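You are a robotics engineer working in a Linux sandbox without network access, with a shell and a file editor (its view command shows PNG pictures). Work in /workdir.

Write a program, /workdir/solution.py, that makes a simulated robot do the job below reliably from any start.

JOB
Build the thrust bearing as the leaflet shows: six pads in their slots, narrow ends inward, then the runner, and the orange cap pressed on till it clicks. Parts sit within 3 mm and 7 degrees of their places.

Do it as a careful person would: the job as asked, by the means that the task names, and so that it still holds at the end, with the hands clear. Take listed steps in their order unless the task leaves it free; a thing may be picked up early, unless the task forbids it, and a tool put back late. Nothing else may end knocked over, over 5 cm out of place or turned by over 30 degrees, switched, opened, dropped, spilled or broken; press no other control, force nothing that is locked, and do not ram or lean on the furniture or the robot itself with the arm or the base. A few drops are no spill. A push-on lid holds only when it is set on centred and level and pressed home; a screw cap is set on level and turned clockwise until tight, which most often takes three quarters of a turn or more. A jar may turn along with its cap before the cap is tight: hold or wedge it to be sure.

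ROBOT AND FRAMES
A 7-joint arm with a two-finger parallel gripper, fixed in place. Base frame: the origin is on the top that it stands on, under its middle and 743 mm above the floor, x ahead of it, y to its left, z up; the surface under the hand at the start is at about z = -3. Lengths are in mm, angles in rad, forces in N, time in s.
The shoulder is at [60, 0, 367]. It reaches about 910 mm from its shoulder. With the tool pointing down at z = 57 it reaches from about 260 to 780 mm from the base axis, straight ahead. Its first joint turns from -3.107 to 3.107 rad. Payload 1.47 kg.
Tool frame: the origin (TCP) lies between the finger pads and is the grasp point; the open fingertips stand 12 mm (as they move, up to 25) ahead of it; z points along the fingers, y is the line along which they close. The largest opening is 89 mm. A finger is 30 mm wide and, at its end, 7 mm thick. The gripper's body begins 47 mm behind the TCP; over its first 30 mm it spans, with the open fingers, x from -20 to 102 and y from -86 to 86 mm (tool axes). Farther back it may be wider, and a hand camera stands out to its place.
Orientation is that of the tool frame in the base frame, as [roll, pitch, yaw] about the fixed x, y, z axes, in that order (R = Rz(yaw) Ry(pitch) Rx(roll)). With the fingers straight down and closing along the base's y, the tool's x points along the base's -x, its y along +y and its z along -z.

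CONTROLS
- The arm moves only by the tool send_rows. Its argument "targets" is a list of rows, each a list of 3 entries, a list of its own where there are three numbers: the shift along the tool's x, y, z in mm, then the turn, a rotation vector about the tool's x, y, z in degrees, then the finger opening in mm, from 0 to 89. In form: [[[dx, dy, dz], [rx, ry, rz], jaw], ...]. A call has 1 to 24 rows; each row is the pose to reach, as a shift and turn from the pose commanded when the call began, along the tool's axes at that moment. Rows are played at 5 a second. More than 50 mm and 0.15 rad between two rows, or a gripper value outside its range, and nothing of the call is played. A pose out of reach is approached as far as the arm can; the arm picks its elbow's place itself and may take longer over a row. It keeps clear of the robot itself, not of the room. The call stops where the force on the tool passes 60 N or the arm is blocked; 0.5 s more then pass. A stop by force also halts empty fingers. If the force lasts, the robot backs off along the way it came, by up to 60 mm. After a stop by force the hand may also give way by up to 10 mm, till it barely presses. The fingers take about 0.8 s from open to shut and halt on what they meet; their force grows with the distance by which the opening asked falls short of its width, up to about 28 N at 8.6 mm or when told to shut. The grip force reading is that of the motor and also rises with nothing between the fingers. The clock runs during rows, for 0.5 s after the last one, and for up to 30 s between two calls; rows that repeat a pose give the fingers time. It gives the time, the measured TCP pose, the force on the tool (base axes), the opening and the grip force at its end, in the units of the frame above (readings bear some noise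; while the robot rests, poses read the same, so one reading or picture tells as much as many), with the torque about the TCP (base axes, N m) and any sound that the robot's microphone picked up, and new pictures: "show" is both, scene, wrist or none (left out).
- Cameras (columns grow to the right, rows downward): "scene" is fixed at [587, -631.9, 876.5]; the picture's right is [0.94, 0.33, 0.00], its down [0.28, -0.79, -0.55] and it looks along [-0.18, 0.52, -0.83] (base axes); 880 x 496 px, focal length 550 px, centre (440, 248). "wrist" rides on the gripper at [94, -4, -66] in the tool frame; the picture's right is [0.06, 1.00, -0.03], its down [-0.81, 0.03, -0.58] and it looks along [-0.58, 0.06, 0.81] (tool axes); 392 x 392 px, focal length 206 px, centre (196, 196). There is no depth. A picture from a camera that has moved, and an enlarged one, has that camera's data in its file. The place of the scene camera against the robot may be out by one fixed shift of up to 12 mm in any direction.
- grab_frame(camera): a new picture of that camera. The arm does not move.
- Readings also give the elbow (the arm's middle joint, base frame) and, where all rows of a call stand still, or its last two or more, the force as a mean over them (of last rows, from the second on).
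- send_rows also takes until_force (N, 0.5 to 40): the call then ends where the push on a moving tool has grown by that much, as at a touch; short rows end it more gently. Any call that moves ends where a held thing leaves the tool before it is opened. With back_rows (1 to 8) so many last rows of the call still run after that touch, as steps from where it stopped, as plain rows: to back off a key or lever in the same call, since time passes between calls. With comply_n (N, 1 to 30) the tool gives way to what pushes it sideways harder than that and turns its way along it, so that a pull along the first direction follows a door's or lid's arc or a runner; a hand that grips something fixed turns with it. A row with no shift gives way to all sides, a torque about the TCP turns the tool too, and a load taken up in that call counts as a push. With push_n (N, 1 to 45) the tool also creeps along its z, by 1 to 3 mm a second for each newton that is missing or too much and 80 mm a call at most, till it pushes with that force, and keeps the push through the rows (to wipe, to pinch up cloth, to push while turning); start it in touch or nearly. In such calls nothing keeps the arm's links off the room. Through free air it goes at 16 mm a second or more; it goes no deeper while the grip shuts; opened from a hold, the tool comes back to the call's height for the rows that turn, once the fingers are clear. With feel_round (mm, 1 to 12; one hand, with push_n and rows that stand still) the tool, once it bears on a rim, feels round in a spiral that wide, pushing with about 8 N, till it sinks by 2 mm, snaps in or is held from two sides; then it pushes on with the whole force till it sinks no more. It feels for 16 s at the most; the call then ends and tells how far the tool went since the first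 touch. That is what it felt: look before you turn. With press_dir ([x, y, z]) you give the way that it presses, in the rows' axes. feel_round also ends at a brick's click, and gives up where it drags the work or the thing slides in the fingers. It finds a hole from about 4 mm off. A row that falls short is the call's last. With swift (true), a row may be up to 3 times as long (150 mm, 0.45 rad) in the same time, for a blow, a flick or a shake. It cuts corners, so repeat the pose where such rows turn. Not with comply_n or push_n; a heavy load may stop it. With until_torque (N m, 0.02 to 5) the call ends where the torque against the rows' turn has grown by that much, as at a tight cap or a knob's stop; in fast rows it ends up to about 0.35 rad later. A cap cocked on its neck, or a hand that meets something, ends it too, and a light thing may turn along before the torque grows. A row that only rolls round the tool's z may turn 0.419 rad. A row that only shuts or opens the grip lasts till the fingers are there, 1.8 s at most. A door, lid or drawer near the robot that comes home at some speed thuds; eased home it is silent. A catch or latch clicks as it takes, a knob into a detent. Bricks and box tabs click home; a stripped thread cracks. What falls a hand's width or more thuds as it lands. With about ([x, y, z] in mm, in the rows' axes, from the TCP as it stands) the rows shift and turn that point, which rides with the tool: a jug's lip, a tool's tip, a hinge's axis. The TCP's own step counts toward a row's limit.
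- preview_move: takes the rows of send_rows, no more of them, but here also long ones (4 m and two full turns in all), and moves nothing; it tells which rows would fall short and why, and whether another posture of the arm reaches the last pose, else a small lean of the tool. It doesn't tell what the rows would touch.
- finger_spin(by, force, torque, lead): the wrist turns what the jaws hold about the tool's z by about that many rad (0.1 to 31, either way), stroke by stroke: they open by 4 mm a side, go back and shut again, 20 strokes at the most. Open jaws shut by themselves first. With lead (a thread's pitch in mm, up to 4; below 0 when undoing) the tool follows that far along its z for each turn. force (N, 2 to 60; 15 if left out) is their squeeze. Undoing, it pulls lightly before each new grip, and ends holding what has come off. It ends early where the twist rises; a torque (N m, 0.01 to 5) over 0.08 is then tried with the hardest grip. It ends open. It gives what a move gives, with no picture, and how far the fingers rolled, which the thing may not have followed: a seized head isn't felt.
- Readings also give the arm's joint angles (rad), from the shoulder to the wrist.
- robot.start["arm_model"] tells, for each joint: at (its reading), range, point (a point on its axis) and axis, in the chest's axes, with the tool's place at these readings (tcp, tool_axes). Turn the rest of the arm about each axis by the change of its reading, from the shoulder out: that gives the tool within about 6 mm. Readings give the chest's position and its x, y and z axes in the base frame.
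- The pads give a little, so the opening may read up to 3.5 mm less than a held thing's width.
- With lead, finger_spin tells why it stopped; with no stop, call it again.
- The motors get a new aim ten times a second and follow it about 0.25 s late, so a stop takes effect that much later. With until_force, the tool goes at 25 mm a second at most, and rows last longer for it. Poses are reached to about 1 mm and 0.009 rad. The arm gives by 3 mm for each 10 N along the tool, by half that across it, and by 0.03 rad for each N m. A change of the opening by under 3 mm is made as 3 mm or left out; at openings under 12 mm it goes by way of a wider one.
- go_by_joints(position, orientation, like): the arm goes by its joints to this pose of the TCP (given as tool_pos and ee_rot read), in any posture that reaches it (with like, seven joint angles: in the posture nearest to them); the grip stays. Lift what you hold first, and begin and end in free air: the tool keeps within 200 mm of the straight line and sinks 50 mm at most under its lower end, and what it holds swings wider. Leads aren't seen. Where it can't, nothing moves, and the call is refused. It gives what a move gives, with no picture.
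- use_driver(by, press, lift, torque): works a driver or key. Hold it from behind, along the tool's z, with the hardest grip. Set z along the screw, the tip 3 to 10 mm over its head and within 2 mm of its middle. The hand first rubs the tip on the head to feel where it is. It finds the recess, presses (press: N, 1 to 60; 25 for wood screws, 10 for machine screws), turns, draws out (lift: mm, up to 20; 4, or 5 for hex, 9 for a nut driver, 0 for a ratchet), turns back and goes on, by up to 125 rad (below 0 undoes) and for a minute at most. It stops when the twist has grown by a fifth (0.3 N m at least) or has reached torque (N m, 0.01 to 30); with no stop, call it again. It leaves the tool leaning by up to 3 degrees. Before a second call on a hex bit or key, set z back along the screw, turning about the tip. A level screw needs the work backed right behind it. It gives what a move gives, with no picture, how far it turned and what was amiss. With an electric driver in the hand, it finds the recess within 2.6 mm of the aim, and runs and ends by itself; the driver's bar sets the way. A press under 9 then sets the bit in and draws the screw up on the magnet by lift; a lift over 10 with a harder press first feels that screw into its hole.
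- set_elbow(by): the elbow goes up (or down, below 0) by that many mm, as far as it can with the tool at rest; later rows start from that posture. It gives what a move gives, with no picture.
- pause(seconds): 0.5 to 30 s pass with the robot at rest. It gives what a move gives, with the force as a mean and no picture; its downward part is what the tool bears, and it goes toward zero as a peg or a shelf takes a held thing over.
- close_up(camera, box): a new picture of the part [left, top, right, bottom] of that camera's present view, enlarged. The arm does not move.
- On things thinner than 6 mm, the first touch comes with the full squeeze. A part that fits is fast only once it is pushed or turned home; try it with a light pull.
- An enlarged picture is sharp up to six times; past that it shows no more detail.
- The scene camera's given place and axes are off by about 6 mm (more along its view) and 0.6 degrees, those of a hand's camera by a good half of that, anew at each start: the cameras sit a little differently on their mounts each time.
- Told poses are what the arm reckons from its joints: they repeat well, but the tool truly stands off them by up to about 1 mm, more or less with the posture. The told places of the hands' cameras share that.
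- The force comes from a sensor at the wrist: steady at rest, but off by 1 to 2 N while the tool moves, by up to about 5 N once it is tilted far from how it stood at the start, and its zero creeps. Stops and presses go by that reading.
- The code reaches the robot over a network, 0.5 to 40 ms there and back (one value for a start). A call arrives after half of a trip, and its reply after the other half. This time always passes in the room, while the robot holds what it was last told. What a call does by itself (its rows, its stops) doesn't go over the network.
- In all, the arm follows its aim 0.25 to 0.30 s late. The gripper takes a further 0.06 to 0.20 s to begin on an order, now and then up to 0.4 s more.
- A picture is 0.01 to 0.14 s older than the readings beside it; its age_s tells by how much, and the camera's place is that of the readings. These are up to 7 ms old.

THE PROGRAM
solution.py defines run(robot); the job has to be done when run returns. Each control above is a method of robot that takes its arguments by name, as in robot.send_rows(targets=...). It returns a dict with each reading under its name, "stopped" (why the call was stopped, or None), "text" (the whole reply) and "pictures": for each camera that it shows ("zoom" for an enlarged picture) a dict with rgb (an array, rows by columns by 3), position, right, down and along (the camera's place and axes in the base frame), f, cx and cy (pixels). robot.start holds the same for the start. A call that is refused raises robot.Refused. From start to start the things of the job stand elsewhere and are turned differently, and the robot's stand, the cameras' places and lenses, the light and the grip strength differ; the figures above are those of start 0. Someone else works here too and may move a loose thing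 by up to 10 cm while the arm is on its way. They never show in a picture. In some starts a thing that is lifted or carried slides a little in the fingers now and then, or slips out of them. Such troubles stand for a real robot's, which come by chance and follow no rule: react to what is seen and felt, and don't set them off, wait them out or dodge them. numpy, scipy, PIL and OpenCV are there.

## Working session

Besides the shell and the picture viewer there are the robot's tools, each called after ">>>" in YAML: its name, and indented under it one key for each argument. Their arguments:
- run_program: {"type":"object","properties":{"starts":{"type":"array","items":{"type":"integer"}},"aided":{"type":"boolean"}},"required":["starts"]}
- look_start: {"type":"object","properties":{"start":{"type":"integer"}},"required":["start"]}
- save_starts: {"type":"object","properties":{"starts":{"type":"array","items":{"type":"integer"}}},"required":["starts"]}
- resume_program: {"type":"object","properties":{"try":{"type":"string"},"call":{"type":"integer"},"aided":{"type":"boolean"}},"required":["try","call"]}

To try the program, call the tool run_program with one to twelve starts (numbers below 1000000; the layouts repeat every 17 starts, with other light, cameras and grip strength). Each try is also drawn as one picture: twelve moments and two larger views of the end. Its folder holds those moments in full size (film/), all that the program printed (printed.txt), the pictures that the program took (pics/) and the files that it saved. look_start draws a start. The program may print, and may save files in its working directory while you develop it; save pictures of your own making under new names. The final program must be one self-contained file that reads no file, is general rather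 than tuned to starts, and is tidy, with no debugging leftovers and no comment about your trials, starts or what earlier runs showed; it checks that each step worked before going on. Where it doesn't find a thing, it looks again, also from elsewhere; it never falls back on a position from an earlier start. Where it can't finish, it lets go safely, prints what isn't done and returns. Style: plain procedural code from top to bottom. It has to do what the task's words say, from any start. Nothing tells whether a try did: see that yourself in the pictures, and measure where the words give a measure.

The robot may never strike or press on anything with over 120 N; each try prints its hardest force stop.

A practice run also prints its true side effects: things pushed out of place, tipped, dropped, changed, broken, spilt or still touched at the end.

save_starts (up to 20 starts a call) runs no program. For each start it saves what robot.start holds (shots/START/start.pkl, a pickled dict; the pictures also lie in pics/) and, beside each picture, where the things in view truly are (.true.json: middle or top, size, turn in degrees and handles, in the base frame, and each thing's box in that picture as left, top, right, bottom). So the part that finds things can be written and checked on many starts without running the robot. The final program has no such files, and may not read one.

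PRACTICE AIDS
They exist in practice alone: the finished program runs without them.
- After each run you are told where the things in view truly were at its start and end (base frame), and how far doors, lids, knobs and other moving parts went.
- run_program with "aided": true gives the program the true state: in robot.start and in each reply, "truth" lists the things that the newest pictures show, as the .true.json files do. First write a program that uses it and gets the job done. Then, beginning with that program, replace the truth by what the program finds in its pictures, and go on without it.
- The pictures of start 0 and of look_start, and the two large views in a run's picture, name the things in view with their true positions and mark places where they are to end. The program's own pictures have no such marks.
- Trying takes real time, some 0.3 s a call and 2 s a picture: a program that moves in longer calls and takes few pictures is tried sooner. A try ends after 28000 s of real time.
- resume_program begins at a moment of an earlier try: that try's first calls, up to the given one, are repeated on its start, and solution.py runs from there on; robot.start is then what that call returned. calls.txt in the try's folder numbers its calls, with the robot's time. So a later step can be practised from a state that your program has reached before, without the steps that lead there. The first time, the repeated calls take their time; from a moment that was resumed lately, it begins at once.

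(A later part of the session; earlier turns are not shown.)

```bash
cd /workdir/dev; wc -l src/*; cat build.py; cat src/10_head.py src/20_shapes.py
```

```text
   98 src/10_head.py
  158 src/20_shapes.py
  232 src/30_vision.py
  185 src/40_arm.py
  158 src/50_start.py
  831 total
import glob,sys
src=''.join(open(f).read() for f in sorted(glob.glob('/workdir/dev/src/*.py')))
open('/workdir/dev/sol.py','w').write(src.rstrip()+'\n')
open('/workdir/solution.py','w').write((src+''.join('\n\n'+open(f'/workdir/dev/{n}.py').read() for n in sys.argv[1:])).rstrip()+'\n')
"""Builds the thrust bearing: three pads, the three between them, the runner, the cap.

Things are found roughly by colour and exactly by fitting their edges in enlarged
wrist pictures. A part that lies badly is set upright on the mat and taken anew.
Each part is measured again in the fingers, and once more in its seat.

Poses are 4 x 4 matrices in the base frame, in mm. All that is known is kept in one
dict, w. Parts are drawn at a nominal size and scaled to the measured carrier.
"""
import itertools

import cv2
import numpy as np
from numpy.linalg import inv, norm
from scipy import ndimage
from scipy.optimize import least_squares
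from scipy.spatial import ConvexHull
from scipy.spatial.transform import Rotation

UP = np.array([0.0, 0.0, 1.0])
DEG = np.pi / 180

# Nominal sizes. The carrier's origin is the middle of its slotted face; a pad's is
# the root of its tab, with x toward the wide end; the runner's and the cap's are
# the middles of their undersides.
FACE_HEIGHT, DISC_RADIUS, FOOT_RADIUS, SLOT_RADIUS = 28.4, 58.8, 67.0, 41.6
POST_RADIUS, SHOULDER_HEIGHT, NUB_RADIUS, POST_HEIGHT = 9.1, 48.7, 6.1, 59.9
PAD_OUTLINE = [(-14.2, 9.65), (11.2, 20.8), (13.9, 7.8)]
PAD_TOP = [(-13.55, 9.1), (10.7, 19.8), (13.2, 7.6)]
PAD_HEIGHT, TAB_DEPTH = 14.3, 9.1
RUNNER_RADIUS, RUNNER_DISC, HUB_RADIUS, RUNNER_HEIGHT = 55.8, 10.9, 18.3, 33.2
CAP_RADIUS, CAP_HEIGHT = 14.2, 16.1
BOARD_HEIGHT, RAIL_HEIGHT = 10.0, 10.0
LEAFLET_WIDTH, LEAFLET_LEAN, LEAFLET_HEIGHT = 425.0, 155.0, 265.0


# ---------------------------------------------------------------- geometry

def unit(v):
    return v / np.maximum(norm(v, axis=-1, keepdims=True), 1e-12)


def turn(vector):
    return cv2.Rodrigues(np.array(vector, float))[0]


def turn_vector(R):
    return Rotation.from_matrix(R).as_rotvec()


def swing(a, b):
    """The smallest rotation that takes direction a to direction b."""
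    return Rotation.align_vectors([b], [a])[0].as_matrix()


def frame(R=np.eye(3), p=(0, 0, 0)):
    T = np.eye(4)
    T[:3, :3], T[:3, 3] = R, p
    return T


def shifted(T, by):
    return frame(T[:3, :3], T[:3, 3] + by)


def apply(T, points):
    return points @ T[:3, :3].T + T[:3, 3]


def heading(angle):
    return np.array([np.cos(angle), np.sin(angle), 0.0])


def bearing(v):
    return np.arctan2(v[1], v[0])


def wrap(angle, period=2 * np.pi):
    return (angle + period / 2) % period - period / 2


def angle_between(a, b):
    return np.arccos(np.clip(unit(a) @ unit(b), -1, 1))


def apart(A, B):
    """Distance and angle between two poses."""
    return norm(A[:3, 3] - B[:3, 3]), norm(turn_vector(A[:3, :3].T @ B[:3, :3]))


def ramp(x, low, high):
    return np.clip((x - low) / (high - low), 0, 1)


def lattice(xs, ys, zs):
    return np.stack(np.meshgrid(xs, ys, zs, indexing='ij'), -1).reshape(-1, 3).astype(float)


# ---------------------------------------------------------------- shapes
# A convex solid is a stack of rings of corners; a shape is a set of such solids
# with sample points along their edges.

def mirrored(half, z):
    """A ring from the corners of its half at positive y."""
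    return [(x, -y, z) for x, y in half] + [(x, y, z) for x, y in half[::-1]]


def oblong(x, y, z):
    return mirrored([(-x, y), (x, y)], z)


def turned(*profile):
    """A round solid from (radius, height) pairs."""
    count = 48 if profile[0][0] > 30 else 24
    circle = np.array([heading(2 * np.pi * k / count) for k in range(count)])
    return np.array([circle * r / np.cos(np.pi / count) + z * UP for r, z in profile])


def solids_of(kind, scale):
    if kind == 'pad':
        solids = [[mirrored(PAD_OUTLINE, 0), mirrored(PAD_OUTLINE, PAD_HEIGHT - 0.8),
                   mirrored(PAD_TOP, PAD_HEIGHT)],
                  [oblong(5.0, 1.35, -TAB_DEPTH), oblong(7.15, 3.0, 2.9 - TAB_DEPTH),
                   oblong(7.15, 3.0, 0)]]
    elif kind == 'runner':
        solids = [turned((RUNNER_RADIUS, 0), (RUNNER_RADIUS, 5.5)),
                  turned((RUNNER_RADIUS, 5.5), (RUNNER_RADIUS, RUNNER_DISC - 0.8),
                         (RUNNER_RADIUS - 0.8, RUNNER_DISC)),
                  turned((HUB_RADIUS, RUNNER_DISC), (HUB_RADIUS, RUNNER_HEIGHT - 1),
                         (HUB_RADIUS - 1, RUNNER_HEIGHT)),
                  turned((9.5, RUNNER_HEIGHT - 1), (9.5, RUNNER_HEIGHT))]
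    elif kind == 'cap':
        solids = [turned((CAP_RADIUS, 0), (CAP_RADIUS, CAP_HEIGHT - 1.5),
                         (CAP_RADIUS - 1.5, CAP_HEIGHT)),
                  turned((NUB_RADIUS + 0.3, 0), (NUB_RADIUS + 0.3, 1))]
    else:
        slot = np.array([oblong(7.35, 3.27, -1), oblong(7.35, 3.27, 0)]) + [SLOT_RADIUS, 0, 0]
        solids = [turned((DISC_RADIUS, -12), (DISC_RADIUS, -1), (DISC_RADIUS - 1, 0)),
                  turned((POST_RADIUS, 0), (POST_RADIUS, SHOULDER_HEIGHT - 1.3),
                         (POST_RADIUS - 1.3, SHOULDER_HEIGHT)),
                  turned((NUB_RADIUS, SHOULDER_HEIGHT), (NUB_RADIUS, POST_HEIGHT - 1.4),
                         (NUB_RADIUS - 1.4, POST_HEIGHT))]
        solids += [slot @ turn(UP * k * np.pi / 3).T for k in range(6)]
    return [np.array(solid, float) * scale for solid in solids]


def shape_of(solids, spacing):
    """Edge samples (place, direction, length, both faces) and each solid's planes."""
    edges, planes = [], []
    for rings in solids:
        ahead = np.roll(rings, -1, 1)
        walls = unit(np.cross(ahead[:-1] - rings[:-1], rings[1:] - rings[:-1]))
        top = unit(np.cross(rings[0, 1] - rings[0, 0], rings[0, 2] - rings[0, 1]))
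        lid = np.broadcast_to(top, rings[:1].shape)
        faces = np.concatenate([-lid, walls, lid])
        for group in ((rings, ahead, faces[:-1], faces[1:]),
                      (rings[:-1], rings[1:], np.roll(walls, 1, 1), walls)):
            edges.append(np.stack(group).reshape(4, -1, 3))
        normals = np.vstack([walls.reshape(-1, 3), -top, top])
        anchors = np.vstack([rings[:-1].reshape(-1, 3), rings[0, 0], rings[-1, 0]])
        planes.append((normals, (normals * anchors).sum(1)))
    a, b, left, right = np.concatenate(edges, 1)
    length = norm(b - a, axis=1)
    counts = np.maximum(1, np.round(length / spacing)).astype(int) * (length > 1.3)
    index = np.repeat(np.arange(len(a)), counts)
    share = np.concatenate([(np.arange(n) + 0.5) / max(n, 1) for n in counts])
    corners = np.vstack([rings.reshape(-1, 3) for rings in solids])
    middle = (corners.min(0) + corners.max(0)) / 2
    return dict(points=a[index] + (b - a)[index] * share[:, None], along=unit(b - a)[index],
                length=length[index] / counts[index], left=left[index], right=right[index],
                planes=planes, corners=corners, middle=middle,
                radius=norm(corners - middle, axis=1).max())


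def shown_edges(shape, eye):
    """Numbers of the samples on creases and outlines that are seen from eye."""
    rays = eye - shape['points']
    left, right = (rays * shape['left']).sum(1) > 0, (rays * shape['right']).sum(1) > 0
    crease = (shape['left'] * shape['right']).sum(1) < 0.8
    shown = np.flatnonzero((left != right) | (left & crease))
    for normals, offsets in shape['planes']:
        rate = rays[shown] @ normals.T + 1e-9
        crossing = (offsets - 0.15 - shape['points'][shown] @ normals.T) / rate
        enters, leaves = np.where(rate < 0, crossing, 0), np.where(rate > 0, crossing, 1)
        shown = shown[enters.max(1) >= leaves.min(1)]
    return shown


def skin_of(shape, spacing):
    """Points all over a shape's surface."""
    low, high = shape['corners'].min(0), shape['corners'].max(0)
    grid = lattice(*[np.arange(a + 0.1, b, spacing) for a, b in zip(low, high)])
    skin = [shape['points'], shape['corners']]
    for normals, offsets in shape['planes']:
        height = grid @ normals.T - offsets
        depth = -height.max(1)
        lifted = grid + normals[height.argmax(1)] * depth[:, None]
        skin.append(lifted[(depth >= 0) & (depth < spacing)])
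    return np.vstack(skin)


def rests_of(kind, shape):
    """The rotations, but for a turn about the vertical, in which a part can lie."""
    if kind == 'runner':
        return [np.eye(3)]
    if kind == 'cap':
        return [turn([0, tilt * DEG, 0]) for tilt in (0, 25, 90, 155, 180)]
    hull = ConvexHull(shape['corners'])
    mass = shape['middle'] + [1.5, 0, 4.0]
    downs = []
    for plane in hull.equations:
        foot = mass - plane[:3] * (plane[:3] @ mass + plane[3])
        stable = (hull.equations @ np.append(foot, 1)).max() < 0.01
        if stable and all(plane[:3] @ other < 0.997 for other in downs):
            downs.append(plane[:3])
    return [swing(down, -UP) for down in downs]


def tip_reach(jaw):
    """How far the fingertips stand ahead of the TCP; they ride on 55 mm links."""
    return np.sqrt(55 ** 2 - (jaw / 2 - 9) ** 2) - 30


def hand_boxes(narrow, wide):
    """Boxes (low and high corner, tool frame) round the hand between two openings."""
    a, b, tip = narrow / 2, wide / 2, max(tip_reach(narrow), tip_reach(wide))
    finger = np.array([[(-15, a, tip - 38), (15, b + 6.5, tip)],
                       [(-7.5, a, tip - 38), (7.5, b + 12.5, tip - 6)],
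                       [(-15, a, tip - 50), (15, b + 20, tip - 37)],
                       [(-11, a, tip - 90), (11, b + 47, tip - 46)]])
    body = [[(-24, -48, -75), (27, 48, -37)], [(-56, -52, -240), (40, 52, -66)],
            [(55, -22, -100), (112, 22, -45)], [(20, -10, -125), (75, 10, -68)]]
    return np.concatenate([finger, np.sort(finger * [1, -1, 1], axis=1), body])


def box_corners(boxes):
    picks = np.array(list(itertools.product((0, 1), repeat=3)))
    return boxes[:, picks, np.arange(3)].reshape(-1, 3)


def box_gap(boxes, tool, balls):
    """Least distance from the hand's boxes to balls given as x, y, z, radius."""
    local = ((balls[:, :3] - tool[:3, 3]) @ tool[:3, :3]).astype(np.float32)
    near = (np.abs(local[:, :2]) - balls[:, 3:] < 135).all(1) & (local[:, 2] - balls[:, 3] < 55)
    if not near.any():
        return 30.0
    local = local[near, None]
    beyond = np.maximum(boxes[:, 0] - local, local - boxes[:, 1])
    gaps = norm(np.maximum(beyond, 0), axis=2) + np.minimum(beyond.max(2), 0)
    return min(30.0, (gaps.min(1) - balls[near, 3]).min())


def balls_at(points, radius):
    return np.column_stack([points, np.full(len(points), radius)])
```

```bash
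cd /workdir/dev; cat src/30_vision.py src/40_arm.py
```

```text
# ---------------------------------------------------------------- pictures

def pose_of(reading):
    return frame(Rotation.from_euler('xyz', reading['ee_rot']).as_matrix(), reading['tool_pos'])


def view_of(w, picture, on_hand=True):
    """A picture with its camera's pose and, for the wrist, the hand that is in the way."""
    axes = np.stack([picture[name] for name in ('right', 'down', 'along')], 1)
    told = frame(turn(turn_vector(axes)), picture['position'])
    return dict(rgb=picture['rgb'], f=picture['f'], told=told,
                size=np.array(picture['rgb'].shape[1::-1]),
                centre=np.array([picture['cx'], picture['cy']]) - 0.5,
                camera=told @ w['correction'] if on_hand else told,
                tool=w['tool'] if on_hand else None, jaw=w['reading']['gripper_width'])


def view_from(w, tool):
    """The geometry of a whole wrist picture with the tool at a pose."""
    return dict(w['lens'], camera=tool @ w['mount'] @ w['correction'], tool=tool,
                jaw=w['reading']['gripper_width'])


def project(view, points):
    """Pixels and depths of points."""
    local = (points - view['camera'][:3, 3]) @ view['camera'][:3, :3]
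    depth = np.maximum(local[..., 2], 1.0)
    return view['centre'] + view['f'] * local[..., :2] / depth[..., None], depth


def in_sight(view, points):
    """Which points lie in the picture and not behind the hand."""
    pixels, depth = project(view, points)
    seen = (depth > 1) & ((pixels > 1) & (pixels < view['size'] - 2)).all(1)
    if view['tool'] is not None:
        to_tool = inv(view['tool'])
        eye = apply(to_tool, view['camera'][:3, 3])
        rays = apply(to_tool, points[seen]) - eye + 1e-9
        boxes = hand_boxes(view['jaw'] + 1, view['jaw'])[:9]
        free = np.ones(len(rays), bool)
        for low, high in boxes - eye:
            a, b = low / rays, high / rays
            free &= np.minimum(a, b).max(1).clip(0) > np.maximum(a, b).min(1).clip(None, 1)
        seen[seen] = free
    return seen


def read_pixels(image, pixels):
    return cv2.remap(image, pixels.astype(np.float32), None, cv2.INTER_LINEAR,
                     borderMode=cv2.BORDER_REPLICATE)


def wide_view(w):
    return view_of(w, w['robot'].grab_frame(camera='wrist')['pictures']['wrist'])


def close_view(w, point, radius):
    """An enlarged wrist picture of what lies within radius of a point."""
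    whole = view_from(w, w['tool'])
    pixel, depth = project(whole, point)
    slant = norm(point - whole['camera'][:3, 3]) / depth
    side = whole['size'].min()
    half = np.clip(whole['f'] * radius * slant / depth, side / 12, side / 2)
    pixel = np.clip(pixel, half, whole['size'] - half)
    box = [int(round(v)) for v in (*(pixel - half), *(pixel + half))]
    return view_of(w, w['robot'].close_up(camera='wrist', box=box)['pictures']['zoom'])


def tints(view, white):
    """How blue, green, wooden, orange and steel-grey each pixel is, from 0 to 1."""
    level = np.log(cv2.GaussianBlur(view['rgb'].astype(np.float32), (0, 0), 0.8) + 8)
    glare = ramp(level.min(2), np.log(235), np.log(250))
    level = level - white
    red, blue = level[..., 0] - level[..., 1], level[..., 2] - level[..., 1]
    green = ramp(-red - blue / 2, 0.08, 0.2) * ramp(-red, 0.02, 0.1)
    light = level[..., 1] - np.average(level[..., 1], weights=green + 1e-3)
    grey = ramp(np.hypot(red, blue), 0.2, 0.08) * ramp(light, -0.6, 0.0)
    maps = dict(blue=ramp(blue - red, 0.3, 0.7) * ramp(blue, 0.05, 0.2), green=green,
                wood=ramp(red - blue, 0.15, 0.3) * ramp(red, -0.1, 0.0) * (1 - glare),
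                orange=ramp(red - blue, 0.8, 1.5), grey=np.maximum(grey, glare))
    return {name: image.astype(np.float32) for name, image in maps.items()}


def tint_at(views, name, grid):
    """A tint's mean over the views at a grid of points, and how many views see each."""
    total, count = np.zeros(grid.shape[:2]), np.zeros(grid.shape[:2])
    for view in views:
        if 'open' not in view:
            pixels = lattice(np.arange(0, view['size'][0], 2), np.arange(0, view['size'][1], 2), [0])
            rays = np.column_stack([(pixels[:, :2] - view['centre']) / view['f'], np.ones(len(pixels))])
            seen = in_sight(view, apply(view['camera'], 500 * rays))
            seen = seen.reshape(-1, (view['size'][1] + 1) // 2).T.astype(np.float32)
            view['open'] = cv2.resize(seen, [int(v) for v in view['size']])
        pixels, depth = project(view, grid)
        seen = (read_pixels(view['open'], pixels) > 0.99) & (depth > 1)
        seen &= (pixels < view['size'] - 2).all(2)
        total += seen * read_pixels(view['tints'][name], pixels)
        count += seen
    return total / np.maximum(count, 1), count


# ---------------------------------------------------------------- fitting edges

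def prepare_edges(view):
    """Adds the log picture and the slope that stands out from its grain."""
    if 'level' not in view:
        view['level'] = cv2.GaussianBlur(np.log(view['rgb'].astype(np.float32) + 40), (0, 0), 0.8)
        view['grain'] = max(0.018, 3 * np.median(norm(np.diff(view['level'], axis=0), axis=2)))


def match_edges(view, shape, T, reach):
    """Looks beside each seen edge sample, about reach mm far, for the picture's edge.

    Gives the samples, the directions across them, how far that way the edge lies
    (mm), how clear it is (0 to 1) and the samples' apparent lengths.
    """
    prepare_edges(view)
    eye = view['camera'][:3, 3]
    shown = shown_edges(shape, apply(inv(T), eye))
    shown = shown[in_sight(view, apply(T, shape['points'][shown]))]
    points = apply(T, shape['points'][shown])
    if len(points) == 0:
        return points, points, np.zeros(0), np.zeros(0), np.zeros(0)
    across = np.cross(unit(points - eye), shape['along'][shown] @ T[:3, :3].T)
    length, across = shape['length'][shown] * norm(across, axis=1), unit(across)
    pixels, depth = project(view, points)
    flat = (across @ view['camera'][:3, :3])[:, :2]
    per_mm = view['f'] / (depth * np.maximum(norm(flat, axis=1), 0.1))
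    flat = unit(flat)
    spread = float(np.clip(reach * np.median(per_mm), 0.9, 40))
    steps = np.arange(-np.ceil(2.5 * spread) - 2, np.ceil(2.5 * spread) + 2.1, 0.5)
    line = pixels[:, None] + flat[:, None] * steps[:, None]
    beside = (flat[:, ::-1] * [1, -1])[:, None]
    profile = np.mean([read_pixels(view['level'], line + k * beside) for k in (-2.5, 0, 2.5)], 0)
    slope = norm(profile[:, 2:] - profile[:, :-2], axis=2)
    before, here, after = slope[:, :-2], slope[:, 1:-1], slope[:, 2:]
    merit = (here >= before) * (here > after) * here / (here + 2 * view['grain'])
    merit = merit * np.exp(-0.5 * (steps[2:-2] / spread) ** 2)
    best = (np.arange(len(points)), merit.argmax(1))
    bend = np.minimum(before[best] - 2 * here[best] + after[best], -1e-6)
    offset = steps[2:-2][best[1]] + np.clip((before[best] - after[best]) / bend / 4, -0.3, 0.3)
    clear = (merit[best] > 0) * here[best] ** 2 / (here[best] ** 2 + view['grain'] ** 2)
    return points, across, offset / per_mm, clear, length


def match_views(views, shape, T, reach):
    matches = [match_edges(view, shape, T, reach) for view in views]
    return [np.concatenate(column) for column in zip(*matches)]


def fit(views, shape, T, reaches=(2, 1.5, 1, 0.7, 0.5, 0.35, 0.3), hold=np.eye(6) * 0.02):
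    """Moves a shape onto the pictures' edges.

    hold is the stiffness against leaving the given pose, for the shift (mm) and the
    turn (as arc at the shape's radius), in base axes.
    """
    gone = np.zeros(6)
    for reach in reaches:
        points, across, offset, clear, length = match_views(views, shape, T, reach)
        middle = apply(T, shape['middle'])
        J = np.hstack([across, np.cross(points - middle, across) / shape['radius']])
        weighted = J.T * (length * clear / (1 + (offset / (0.6 * reach)) ** 2))
        step = np.linalg.solve(weighted @ J + hold + 0.05 * np.eye(6), weighted @ offset - hold @ gone)
        gone += step
        R = turn(step[3:] / shape['radius'])
        T = frame(R, middle + step[:3] - R @ middle) @ T
    return T


def support(views, shape, T):
    """The share of a shape's edges that the pictures show, and their whole length."""
    _, _, offset, clear, length = match_views(views, shape, T, 0.5)
    return (length * clear * np.exp(-0.5 * (offset / 0.4) ** 2)).sum() / (length.sum() + 5), length.sum()


def edge_maps(view, per_mm):
    """For twelve directions, how near each pixel of the halved picture is to such an edge."""
    prepare_edges(view)
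    dx, dy = [cv2.Sobel(view['level'], -1, a, 1 - a) / 8 for a in (1, 0)]
    xx, yy, xy = (dx * dx).sum(2), (dy * dy).sum(2), (dx * dy).sum(2)
    slope, doubled = np.sqrt(xx + yy), np.arctan2(2 * xy, xx - yy)
    ridge = np.maximum(slope - cv2.GaussianBlur(slope, (0, 0), 2.5), 0)
    clear = ridge ** 2 / (ridge ** 2 + (0.5 * view['grain']) ** 2)
    disc = cv2.getStructuringElement(cv2.MORPH_ELLIPSE, (2 * round(0.5 * per_mm) + 1,) * 2)
    maps = []
    for k in range(12):
        response = clear * np.maximum(np.cos(doubled - k * np.pi / 6), 0) ** 3
        response = cv2.GaussianBlur(response.astype(np.float32), (0, 0), 1.2)[::2, ::2]
        maps.append(cv2.GaussianBlur(cv2.dilate(response, disc), (0, 0), 0.3 * per_mm))
    return np.array(maps)


def locate(views, shape, rotations, spot, levels, span=14, tries=12):
    """The best pose, and its support, of a shape that rests on one of the levels near a spot."""
    steps = np.arange(-span, span + 1, 2)
    offsets = lattice(steps, steps, np.array(levels) - levels[0])
    poses = []
    for R in rotations:
        place = spot - R @ shape['middle']
        poses.append(frame(R, [*place[:2], levels[0] - (shape['corners'] @ R[2]).min()]))
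    scores = np.zeros((len(poses), len(offsets)))
    for view in views:
        eye = view['camera'][:3, 3]
        anchor = apply(poses[0], shape['middle'])
        pixel, depth = project(view, anchor)
        moves = np.round((project(view, anchor + offsets)[0] - pixel) / 2).astype(int)
        rim = np.abs(moves).max() + 1
        maps = np.pad(edge_maps(view, view['f'] / depth) - 0.2, ((0, 0), (rim, rim), (rim, rim)))
        flat, strides = maps.ravel(), np.array([1, maps.shape[2]])
        for score, T in zip(scores, poses):
            shown = shown_edges(shape, (eye - T[:3, 3]) @ T[:3, :3])[::2]
            points = apply(T, shape['points'][shown])
            across = np.cross(unit(points - eye), shape['along'][shown] @ T[:3, :3].T)
            direction = np.round(bearing((across @ view['camera'][:3, :3]).T) * 12 / np.pi) % 12
            cells = np.round(np.clip(project(view, points)[0], 0, view['size'] - 2) / 2) + rim
            index = (direction * maps[0].size + cells @ strides).astype(int)
            weight = (shape['length'][shown] * norm(across, axis=1)).astype(np.float32)
            score += weight @ flat[index[:, None] + moves @ strides]
    found, tried = [], []
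    for k in np.argsort(-scores.max(1)):
        T = shifted(poses[k], offsets[scores[k].argmax()])
        if not any(far < 4 and off < 14 * DEG for far, off in (apart(T, old) for old in tried)):
            tried.append(T)
            T = fit(views, shape, T)
            share, length = support(views, shape, T)
            found.append(((share - 0.3) * length, share, T))
        if len(tried) == tries:
            break
    _, share, T = max(found, key=lambda entry: entry[0])
    return T, share


# ---------------------------------------------------------------- the arm
# A shelf may overhang the bench, so the elbow is kept level with the shoulder,
# on the side that faces away from the wall.

def arm_of(start):
    model, chest = start['arm_model'], np.array(start['chest position'])
    return dict(at=np.array(model['at']), range=np.array(model['range']),
                points=np.array(model['point']) + chest, axes=unit(np.array(model['axis'])),
                tool=frame(pose_of(start)[:3, :3], np.array(model['tcp']) + chest))


def forward(arm, joints):
    """The tool's pose, and a point and the axis of each joint."""
    R, p, points, axes = np.eye(3), np.zeros(3), [], []
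    for point, axis, angle in zip(arm['points'], arm['axes'], joints - arm['at']):
        points.append(R @ point + p)
        axes.append(R @ axis)
        R = R @ turn(axis * angle)
        p = points[-1] - R @ point
    return frame(R, p) @ arm['tool'], np.array(points), np.array(axes)


def posture(w, tool):
    """Joint angles for a tool pose with the elbow out sideways, or None."""
    arm, side, shoulder = w['arm'], w['side'], w['shoulder']
    if norm(apply(tool, -247 * UP) - shoulder) > 724:
        return None
    joints = np.array([bearing(tool[:3, 3] - shoulder) + side * 1.1, 1.5, -side * 1.6, 2.0,
                       side * 1.5, 1.5, 0.0])
    roll = forward(arm, joints)[0][:3, :3].T @ tool[:3, :3]
    joints[6] = np.arctan2(roll[1, 0] - roll[0, 1], roll[0, 0] + roll[1, 1])
    for _ in range(20):
        at, points, axes = forward(arm, joints)
        elbow, wrist = points[3] - shoulder, points[5] - shoulder
        above = unit(np.cross(wrist, np.cross(UP, wrist)))
        share = elbow @ wrist / (wrist @ wrist)
        rise = (np.cross(axes, points[3] - points) @ above * (np.arange(7) < 3)
                - np.cross(axes, points[5] - points) @ above * (np.arange(7) < 4) * share)
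        J = np.vstack([np.cross(axes, at[:3, 3] - points).T, 200 * axes.T, rise])
        error = np.r_[tool[:3, 3] - at[:3, 3], 200 * turn_vector(tool[:3, :3] @ at[:3, :3].T),
                      -elbow @ above]
        if np.abs(error).max() < 0.2:
            joints[::2] = wrap(joints[::2])
            spare = np.minimum(joints - arm['range'][:, 0], arm['range'][:, 1] - joints)
            fits = (spare > [0.1, 0.05, 0.1, 0.25, 0.15, 0.3, 0.2]).all() and joints[3] > 0.62
            return joints if fits else None
        step = J.T @ np.linalg.solve(J @ J.T + 25 * np.eye(7), error)
        joints = joints + step * min(1, 0.5 / np.abs(step).max())
    return None


def arm_gap(w, joints, balls):
    """Least distance from the forearm and the wrist to the balls, the bench and the column."""
    points = forward(w['arm'], joints)[1]
    spine = np.vstack([np.linspace(points[3], points[5], 5), points[6]])
    girth = np.array([100, 90, 90, 100, 90, 60])
    tall = balls[balls[:, 2] > spine[:, 2].min() - 150]
    gaps = norm(tall[:, None, :3] - spine, axis=2) - tall[:, 3:] - girth
    column = norm((spine - w['shoulder'])[3:, :2], axis=1) - 100 - girth[3:]
    return min(gaps.min(initial=30), (spine[:, 2] - girth).min() - w['floor'], column.min())


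def hand_gap(w, boxes, tool, balls):
    bench = apply(tool, box_corners(boxes))[:, 2].min() - w['floor']
    return min(box_gap(boxes, tool, balls), bench)


def note(w, reading):
    w['reading'], w['tool'] = reading, pose_of(reading)
    return reading


def rows_to(w, poses, jaw):
    steps = [inv(w['tool']) @ T for T in poses]
    return [[T[:3, 3].tolist(), (turn_vector(T[:3, :3]) / DEG).tolist(), float(jaw)] for T in steps]


def line_to(start, goal, stride):
    distance, angle = apart(start, goal)
    count = int(max(1, np.ceil(distance / stride), np.ceil(angle / 0.12)))
    count = min(count, 23)
    spin = turn_vector(goal[:3, :3] @ start[:3, :3].T)
    return [frame(turn(spin * t) @ start[:3, :3], start[:3, 3] + t * (goal - start)[:3, 3])
            for t in np.arange(1, count + 1) / count]


def glide(w, goal, stride=20, jaw=None, **options):
    """A short straight move. True if the tool arrived."""
    w['jaw'] = w['jaw'] if jaw is None else float(np.clip(jaw, 0, 89))
    rows = rows_to(w, line_to(w['tool'], goal, stride) + [goal], w['jaw'])
    reading = note(w, w['robot'].send_rows(targets=rows, **options))
    return not reading['stopped'] and apart(w['tool'], goal)[0] < 3


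def set_jaw(w, jaw):
    w['jaw'] = float(np.clip(jaw, 0, 89))
    note(w, w['robot'].send_rows(targets=[[[0, 0, 0], [0, 0, 0], w['jaw']]] * 2))
    return w['reading']['gripper_width']


def raised(w, tool, extra=0):
    """The pose, lifted if need be till the hand and its load pass over the carrier's post."""
    points = box_corners(hand_boxes(20, 60))
    if w['held']:
        points = np.vstack([points, apply(w['held']['grip'], w['shapes'][w['held']['kind']]['corners'])])
    safe = w['floor'] + (FACE_HEIGHT + POST_HEIGHT) * w['scale'] + 18 + extra
    return shifted(tool, UP * max(0, safe - apply(tool, points)[:, 2].min()))


def way_is_clear(w, start, goal):
    """Whether the hand stays high and free while the joints turn evenly between two postures."""
    boxes = hand_boxes(w['reading']['gripper_width'], w['reading']['gripper_width'])
    for joints in np.linspace(start, goal, int(np.abs(goal - start).max() / 0.15) + 3)[1:-1]:
        tool = forward(w['arm'], joints)[0]
        if raised(w, tool)[2, 3] > tool[2, 3] + 10 or box_gap(boxes, tool, w['room']) < 0:
            return False
        if arm_gap(w, joints, w['room']) < -25:
            return False
    return True


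def swing_to(w, tool, joints):
    """One move by the joints; where that is refused, the same way by rows."""
    try:
        reading = w['robot'].go_by_joints(
            position=tool[:3, 3].tolist(), like=joints.tolist(),
            orientation=Rotation.from_matrix(tool[:3, :3]).as_euler('xyz').tolist())
        note(w, reading)
    except w['robot'].Refused:
        start = np.array(w['reading']['joint angles'])
        way = [w['tool']]
        for between in np.linspace(start, joints, int(np.abs(joints - start).max() / 0.1) + 2)[1:]:
            way += line_to(way[-1], forward(w['arm'], between)[0], 35)
        for k in range(1, len(way), 24):
            rows = rows_to(w, way[k:k + 24], w['jaw'])
            if 'short' in w['robot'].preview_move(targets=rows)['text']:
                return False
            if note(w, w['robot'].send_rows(targets=rows))['stopped']:
                return False
        glide(w, tool)
    distance, angle = apart(w['tool'], tool)
    return distance < 5 and angle < 0.05


def travel(w, tool):
    """Goes through free air to a raised pose. True if the tool arrived."""
    goal = posture(w, tool)
    if goal is None:
        return False
    if raised(w, w['tool'])[2, 3] > w['tool'][2, 3] + 4 and not glide(w, raised(w, w['tool'])):
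        return False
    start = np.array(w['reading']['joint angles'])
    half = forward(w['arm'], (start + goal) / 2)[0]
    routes = [[], [raised(w, half, 25)], [raised(w, w['tool'], 60), raised(w, tool, 60)],
              [raised(w, shifted(half, w['front'] * 80), 40)], [w['rest']]]
    for stops in routes:
        postures = [start] + [posture(w, T) for T in stops] + [goal]
        if all(q is not None for q in postures) and (
                stops is routes[-1] or all(way_is_clear(w, *leg) for leg in zip(postures, postures[1:]))):
            return all(swing_to(w, T, q) for T, q in zip(stops + [tool], postures[1:]))
    return False


def pointing_down(yaw):
    """Fingers down, the camera toward yaw."""
    return turn(UP * yaw) @ np.diag([1.0, -1.0, -1.0])


def station(w, point, azimuth, elevation=57 * DEG, distance=215, skew=0.0, pitch=0.0):
    """A tool pose whose camera stands at that azimuth, elevation and distance from a point."""
    eye = point + distance * (heading(azimuth) * np.cos(elevation) + UP * np.sin(elevation))
    R = pointing_down(azimuth + skew) @ turn([0, pitch, 0])
    out = (eye - R @ w['mount'][:3, 3] - w['shoulder']) * [1, 1, 0]
    lean = 0.7 * ramp(norm(out), 660, 850) - 0.5 * ramp(norm(out), 290, 130)
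    R = turn(np.cross(unit(out), UP) * lean) @ R
    return raised(w, frame(R, eye - R @ w['mount'][:3, 3]))


def can_stand(w, tool):
    if box_gap(hand_boxes(89, 89), tool, w['room']) < 8:
        return False
    joints = posture(w, tool)
    return joints is not None and arm_gap(w, joints, w['room']) > 0
```

```bash
cd /workdir/dev; cat src/50_start.py; cat t1.py; cat mont.py; ls; ls ../runs ../runs/010_start8 | head -50
```

```text
# ---------------------------------------------------------------- getting ready

def plan_grid(centre, half, cell, z):
    steps = np.arange(-half, half + 0.1, cell)
    return lattice(centre[0] + steps, centre[1] + steps, [z]).reshape(len(steps), -1, 3)


def ring_mean(image, inner, outer, cell):
    steps = np.arange(-(outer // cell), outer // cell + 1) * cell
    radius = np.hypot(*np.meshgrid(steps, steps))
    ring = ((radius >= inner) & (radius <= outer)).astype(float)
    return cv2.filter2D(image, -1, ring / ring.sum(), borderType=cv2.BORDER_CONSTANT)


def blue_ring(w, views):
    """Where a blue ring stands on the green mat, and how clearly."""
    grid = plan_grid([420, 0], 720, 4, w['floor'] + 9)
    blue, green = tint_at(views, 'blue', grid)[0], tint_at(views, 'green', grid)[0]
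    ring = ring_mean(blue, 54, 78, 4) - ring_mean(blue + green, 0, 44, 4) - ring_mean(blue, 86, 110, 4)
    score = ring.clip(0) * ring_mean(green, 80, 110, 4)
    return grid.reshape(-1, 3)[score.argmax()], score.max()


def first_look(w, pictures):
    """Finds the carrier roughly, and the bench's front, where most of the mat lies."""
    views = [view_of(w, picture, name == 'wrist') for name, picture in pictures.items()]
    for view in views:
        view['tints'] = tints(view, np.zeros(3))
    centre, score = max((blue_ring(w, [view]) for view in views), key=lambda found: found[1])
    if score < 0.05:
        return False
    grid = plan_grid(centre, 330, 6, w['floor'])
    green = np.max([tint_at([view], 'green', grid)[0] for view in views], 0)
    green *= norm(grid - centre, axis=2) < 330
    w['front'] = unit(((grid - centre) * green[..., None]).sum((0, 1)) * [1, 1, 0])
    w['side'] = np.sign(np.cross(centre - w['shoulder'], w['front'])[2])
    w['carrier'] = frame(p=[centre[0], centre[1], w['floor'] + FACE_HEIGHT])
    w['leaflet'] = frame(turn(UP * bearing(-w['front'])), centre - 120 * w['front'] - 9 * UP)
    return True


def room_balls(w):
    """Balls on the tall things: the leaflet and the robot's stand."""
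    sheet = lattice([0], np.linspace(-0.5, 0.5, 25) * (LEAFLET_WIDTH + 30), np.linspace(0, 1, 18))
    sheet = sheet * [0, 1, LEAFLET_HEIGHT] + np.outer(sheet[:, 2], [LEAFLET_LEAN, 0, 0]) + [8, 0, 0]
    plate = lattice(np.arange(-44, 120, 16), np.arange(-128, 225, 16), [86])
    foot = [120 * heading(a) + z * UP for a in np.arange(-2, 2, 0.12) for z in (10, 30, 50)]
    return balls_at(np.vstack([apply(w['leaflet'], sheet), plate, foot]), 17)


def lower_elbow(w):
    """Swings the arm out from under the shelf and lays the elbow over to the front."""
    azimuth = bearing(w['carrier'][:3, 3] - w['shoulder']) + w['side'] * 40 * DEG
    upright = np.array([azimuth, -0.05, 0, 2.2, 0, np.pi - 2.25, 0])
    place = w['shoulder'] * [1, 1, 0] + 440 * heading(azimuth) + (w['floor'] + 220) * UP
    w['rest'] = frame(pointing_down(azimuth + w['side'] * 60 * DEG), place)
    swing_to(w, forward(w['arm'], upright)[0], upright)
    return swing_to(w, w['rest'], posture(w, w['rest']))


def slot_pattern(view, centre):
    """The six dark slots near a centre: their middle, radius and turn, and their contrast."""
    grid = plan_grid(centre, 90, 1, centre[2])
    level = np.log(read_pixels(view['rgb'].mean(2).astype(np.float32), project(view, grid)[0]) + 20)
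    dark = ndimage.gaussian_filter(np.minimum(ndimage.black_tophat(level, 11), 0.6), 2.5)
    dark -= ndimage.gaussian_filter(dark, 8)
    best = (0, centre, SLOT_RADIUS, 0)
    for yaw, radius in itertools.product(np.arange(0, 60, 1.5) * DEG, np.arange(34, 50, 0.6)):
        cells = [np.round(60 + radius * heading(yaw + k * np.pi / 3)).astype(int) for k in range(6)]
        score = sum(dark[i:i + 61, j:j + 61] for i, j, _ in cells) / 6
        if score.max() > best[0]:
            best = (score.max(), grid[60:121, 60:121].reshape(-1, 3)[score.argmax()], radius, yaw)
    return best


def adjust_camera(w, views, patterns):
    """Solves for the camera's seat on the hand and the carrier's pose and size together."""
    yaw = patterns[0][3]
    sixths = np.arange(6) * np.pi / 3
    slots = SLOT_RADIUS * np.array([heading(a) for a in sixths])
    seen = [project(view, middle + radius * np.array(
        [heading(yaw + wrap(own - yaw, np.pi / 3) + a) for a in sixths]))[0]
        for view, (_, middle, radius, own) in zip(views, patterns)]
    doubt = np.array([5, 5, 9, 0.008, 0.008, 0.008])
    sizes = np.r_[doubt, 5, 5, 5, 0.05, 0.05]

    def unpack(x):
        return frame(turn(x[3:6]), x[:3]), frame(turn(UP * x[9]), x[6:9]), x[10]

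    def slot_errors(x):
        correction, carrier, scale = unpack(x)
        errors = [x[:6] / doubt]
        for view, pixels in zip(views, seen):
            at, depth = project(dict(view, camera=view['told'] @ correction), apply(carrier, slots * scale))
            errors.append(((at - pixels) * depth[:, None] / view['f']).ravel() * 2)
        return np.concatenate(errors)

    def edge_errors(x, matches):
        correction, carrier, scale = unpack(x)
        errors = [(apply(inv(view['told'] @ correction) @ carrier, points * scale) * planes).sum(1)
                  for view, (points, planes) in zip(views, matches)]
        return np.concatenate(errors + [x[:6] / doubt])

    x = np.r_[np.zeros(6), np.mean([p[1] for p in patterns], 0), yaw, 1]
    x = least_squares(slot_errors, x, x_scale=sizes, loss='soft_l1', f_scale=2).x
    for reach in (1.5, 1.2, 1, 0.8, 0.6, 0.5, 0.5, 0.4, 0.4, 0.4, 0.4, 0.4):
        correction, carrier, scale = unpack(x)
        shape, matches = shape_of(solids_of('carrier', scale), 2.5), []
        for view in views:
            view['camera'] = camera = view['told'] @ correction
            points, across, offset, clear, length = match_edges(view, shape, carrier, reach)
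            ray = unit(points + across * offset[:, None] - camera[:3, 3])
            planes = unit(across - ray * (across * ray).sum(1)[:, None]) @ camera[:3, :3]
            weight = np.minimum(length, 3) * clear / (1 + (offset / reach) ** 2)
            matches.append((apply(inv(carrier), points) / scale, planes * np.sqrt(weight)[:, None]))
        x = least_squares(edge_errors, x, x_scale=sizes, args=(matches,)).x
    w['correction'], w['carrier'], w['scale'] = unpack(x)
    w['floor'] = w['carrier'][2, 3] - FACE_HEIGHT * w['scale']
    return support(views, shape, w['carrier'])[0]


def calibrate(w):
    """Looks at the bare carrier from several sides and slants. True if all views agree."""
    views, patterns = [], []
    for azimuth, elevation, distance, skew, pitch in (
            (0, 60, 250, 0, 0), (0, 40, 250, 0, -28), (-40, 72, 210, -60, 0), (-110, 55, 230, 30, 0),
            (180, 75, 230, 0, 25), (110, 55, 230, -30, 0), (40, 72, 210, 60, 0), (0, 85, 230, 0, 30)):
        centre = np.median([p[1] for p in patterns], 0) if patterns else w['carrier'][:3, 3]
        for change in (0, 20, -20, 40, -40):
            tool = station(w, centre, bearing(w['front']) + (azimuth + change) * DEG,
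                           elevation * DEG, distance, skew * DEG, pitch * DEG)
            if can_stand(w, tool) and travel(w, tool):
                view = close_view(w, centre + 12 * UP, 72 if patterns else 95)
                pattern = slot_pattern(view, centre)
                if pattern[0] > 0.15:
                    views.append(view)
                    patterns.append(pattern)
                break
    if len(views) < 5 or adjust_camera(w, views, patterns) < 0.5:
        return False
    face = apply(w['carrier'], np.array([[24 * heading(a) for a in np.arange(0, 6.2, 0.2)]]))
    colours = [read_pixels(view['rgb'], project(view, face)[0])[0] for view in views]
    level = np.log(np.vstack(colours) + 8.0)
    w['white'] = np.median(level - level[:, 1:2], 0)
    return True


def new_world(robot):
    start = robot.start
    w = dict(robot=robot, arm=arm_of(start), jaw=89.0, correction=np.eye(4), white=np.zeros(3),
             floor=-5.0, scale=1.0, held=None, loose=[], seated={})
    note(w, start)
    w['shoulder'] = w['arm']['points'][0]
    w['lens'] = view_of(w, start['pictures']['wrist'])
    w['mount'] = inv(w['tool']) @ w['lens']['told']
    return w


import sys; sys.path.insert(0,'dev')
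from sol import *
import pickle,json,types,glob
o=[]
for s in sorted(int(p.split('/')[1]) for p in glob.glob('shots/*')):
    st=pickle.load(open(f'shots/{s}/start.pkl','rb'))
    T=json.load(open(f'shots/{s}/pics/000_scene.true.json'))['things']
    c=[t for t in T if t['name']=='pad carrier'][0]; L=[t['yaw'] for t in T if 'leaflet' in t['name']]
    w=new_world(types.SimpleNamespace(start=st)); ok=first_look(w,st['pictures'])
    sc=[]
    for n,p in st['pictures'].items():
        v=view_of(w,p,n=='wrist'); v['tints']=tints(v,np.zeros(3)); P,k=blue_ring(w,[v]); sc.append(f"{k:.2f}/{norm(P[:2]-c['centre'][:2]):.0f}")
    o.append(f"{s}:{' '.join(sc)} {w.get('side',0):.0f} {bearing(w['front'])/DEG if ok else 0:.0f}"+(f"({wrap((L[0]-90)*DEG)/DEG:.0f})" if L else ''))
for i in range(17): print(' | '.join(x for x in o if int(x.split(':')[0])%17==i))
import sys
from PIL import Image, ImageDraw
def mont(files,out,cols,w,crop=None):
    ims=[Image.open(f).convert('RGB') if isinstance(f,str) else f for f in files]
    if crop: ims=[i.crop(crop) for i in ims]
    ims=[i.resize((w,int(i.height*w/i.width)),Image.LANCZOS) for i in ims]
    h=max(i.height for i in ims)
    M=Image.new('RGB',(cols*w,((len(ims)+cols-1)//cols)*h))
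    for k,i in enumerate(ims):
        M.paste(i,((k%cols)*w,(k//cols)*h))
        if isinstance(files[k],str): ImageDraw.Draw(M).text(((k%cols)*w+3,(k//cols)*h+3),files[k].split('/')[-1],fill=(255,255,0))
    M.save(out)
if __name__=='__main__':
    mont(sys.argv[4:],sys.argv[1],int(sys.argv[2]),int(sys.argv[3]))
build.py
col.py
fit0.py
geo.py
kin.py
lib0.py
m1.py
m2.py
m3.py
mont.py
sol.py
src
stats.py
t1.py
x1.npy
../runs:
002_start8
005_start8
006_start8
007_start8
008_start8
009_start8
010_start8

../runs/010_start8:
calls.txt
film
film.png
log.pkl
pics
printed.txt
solution.py
```

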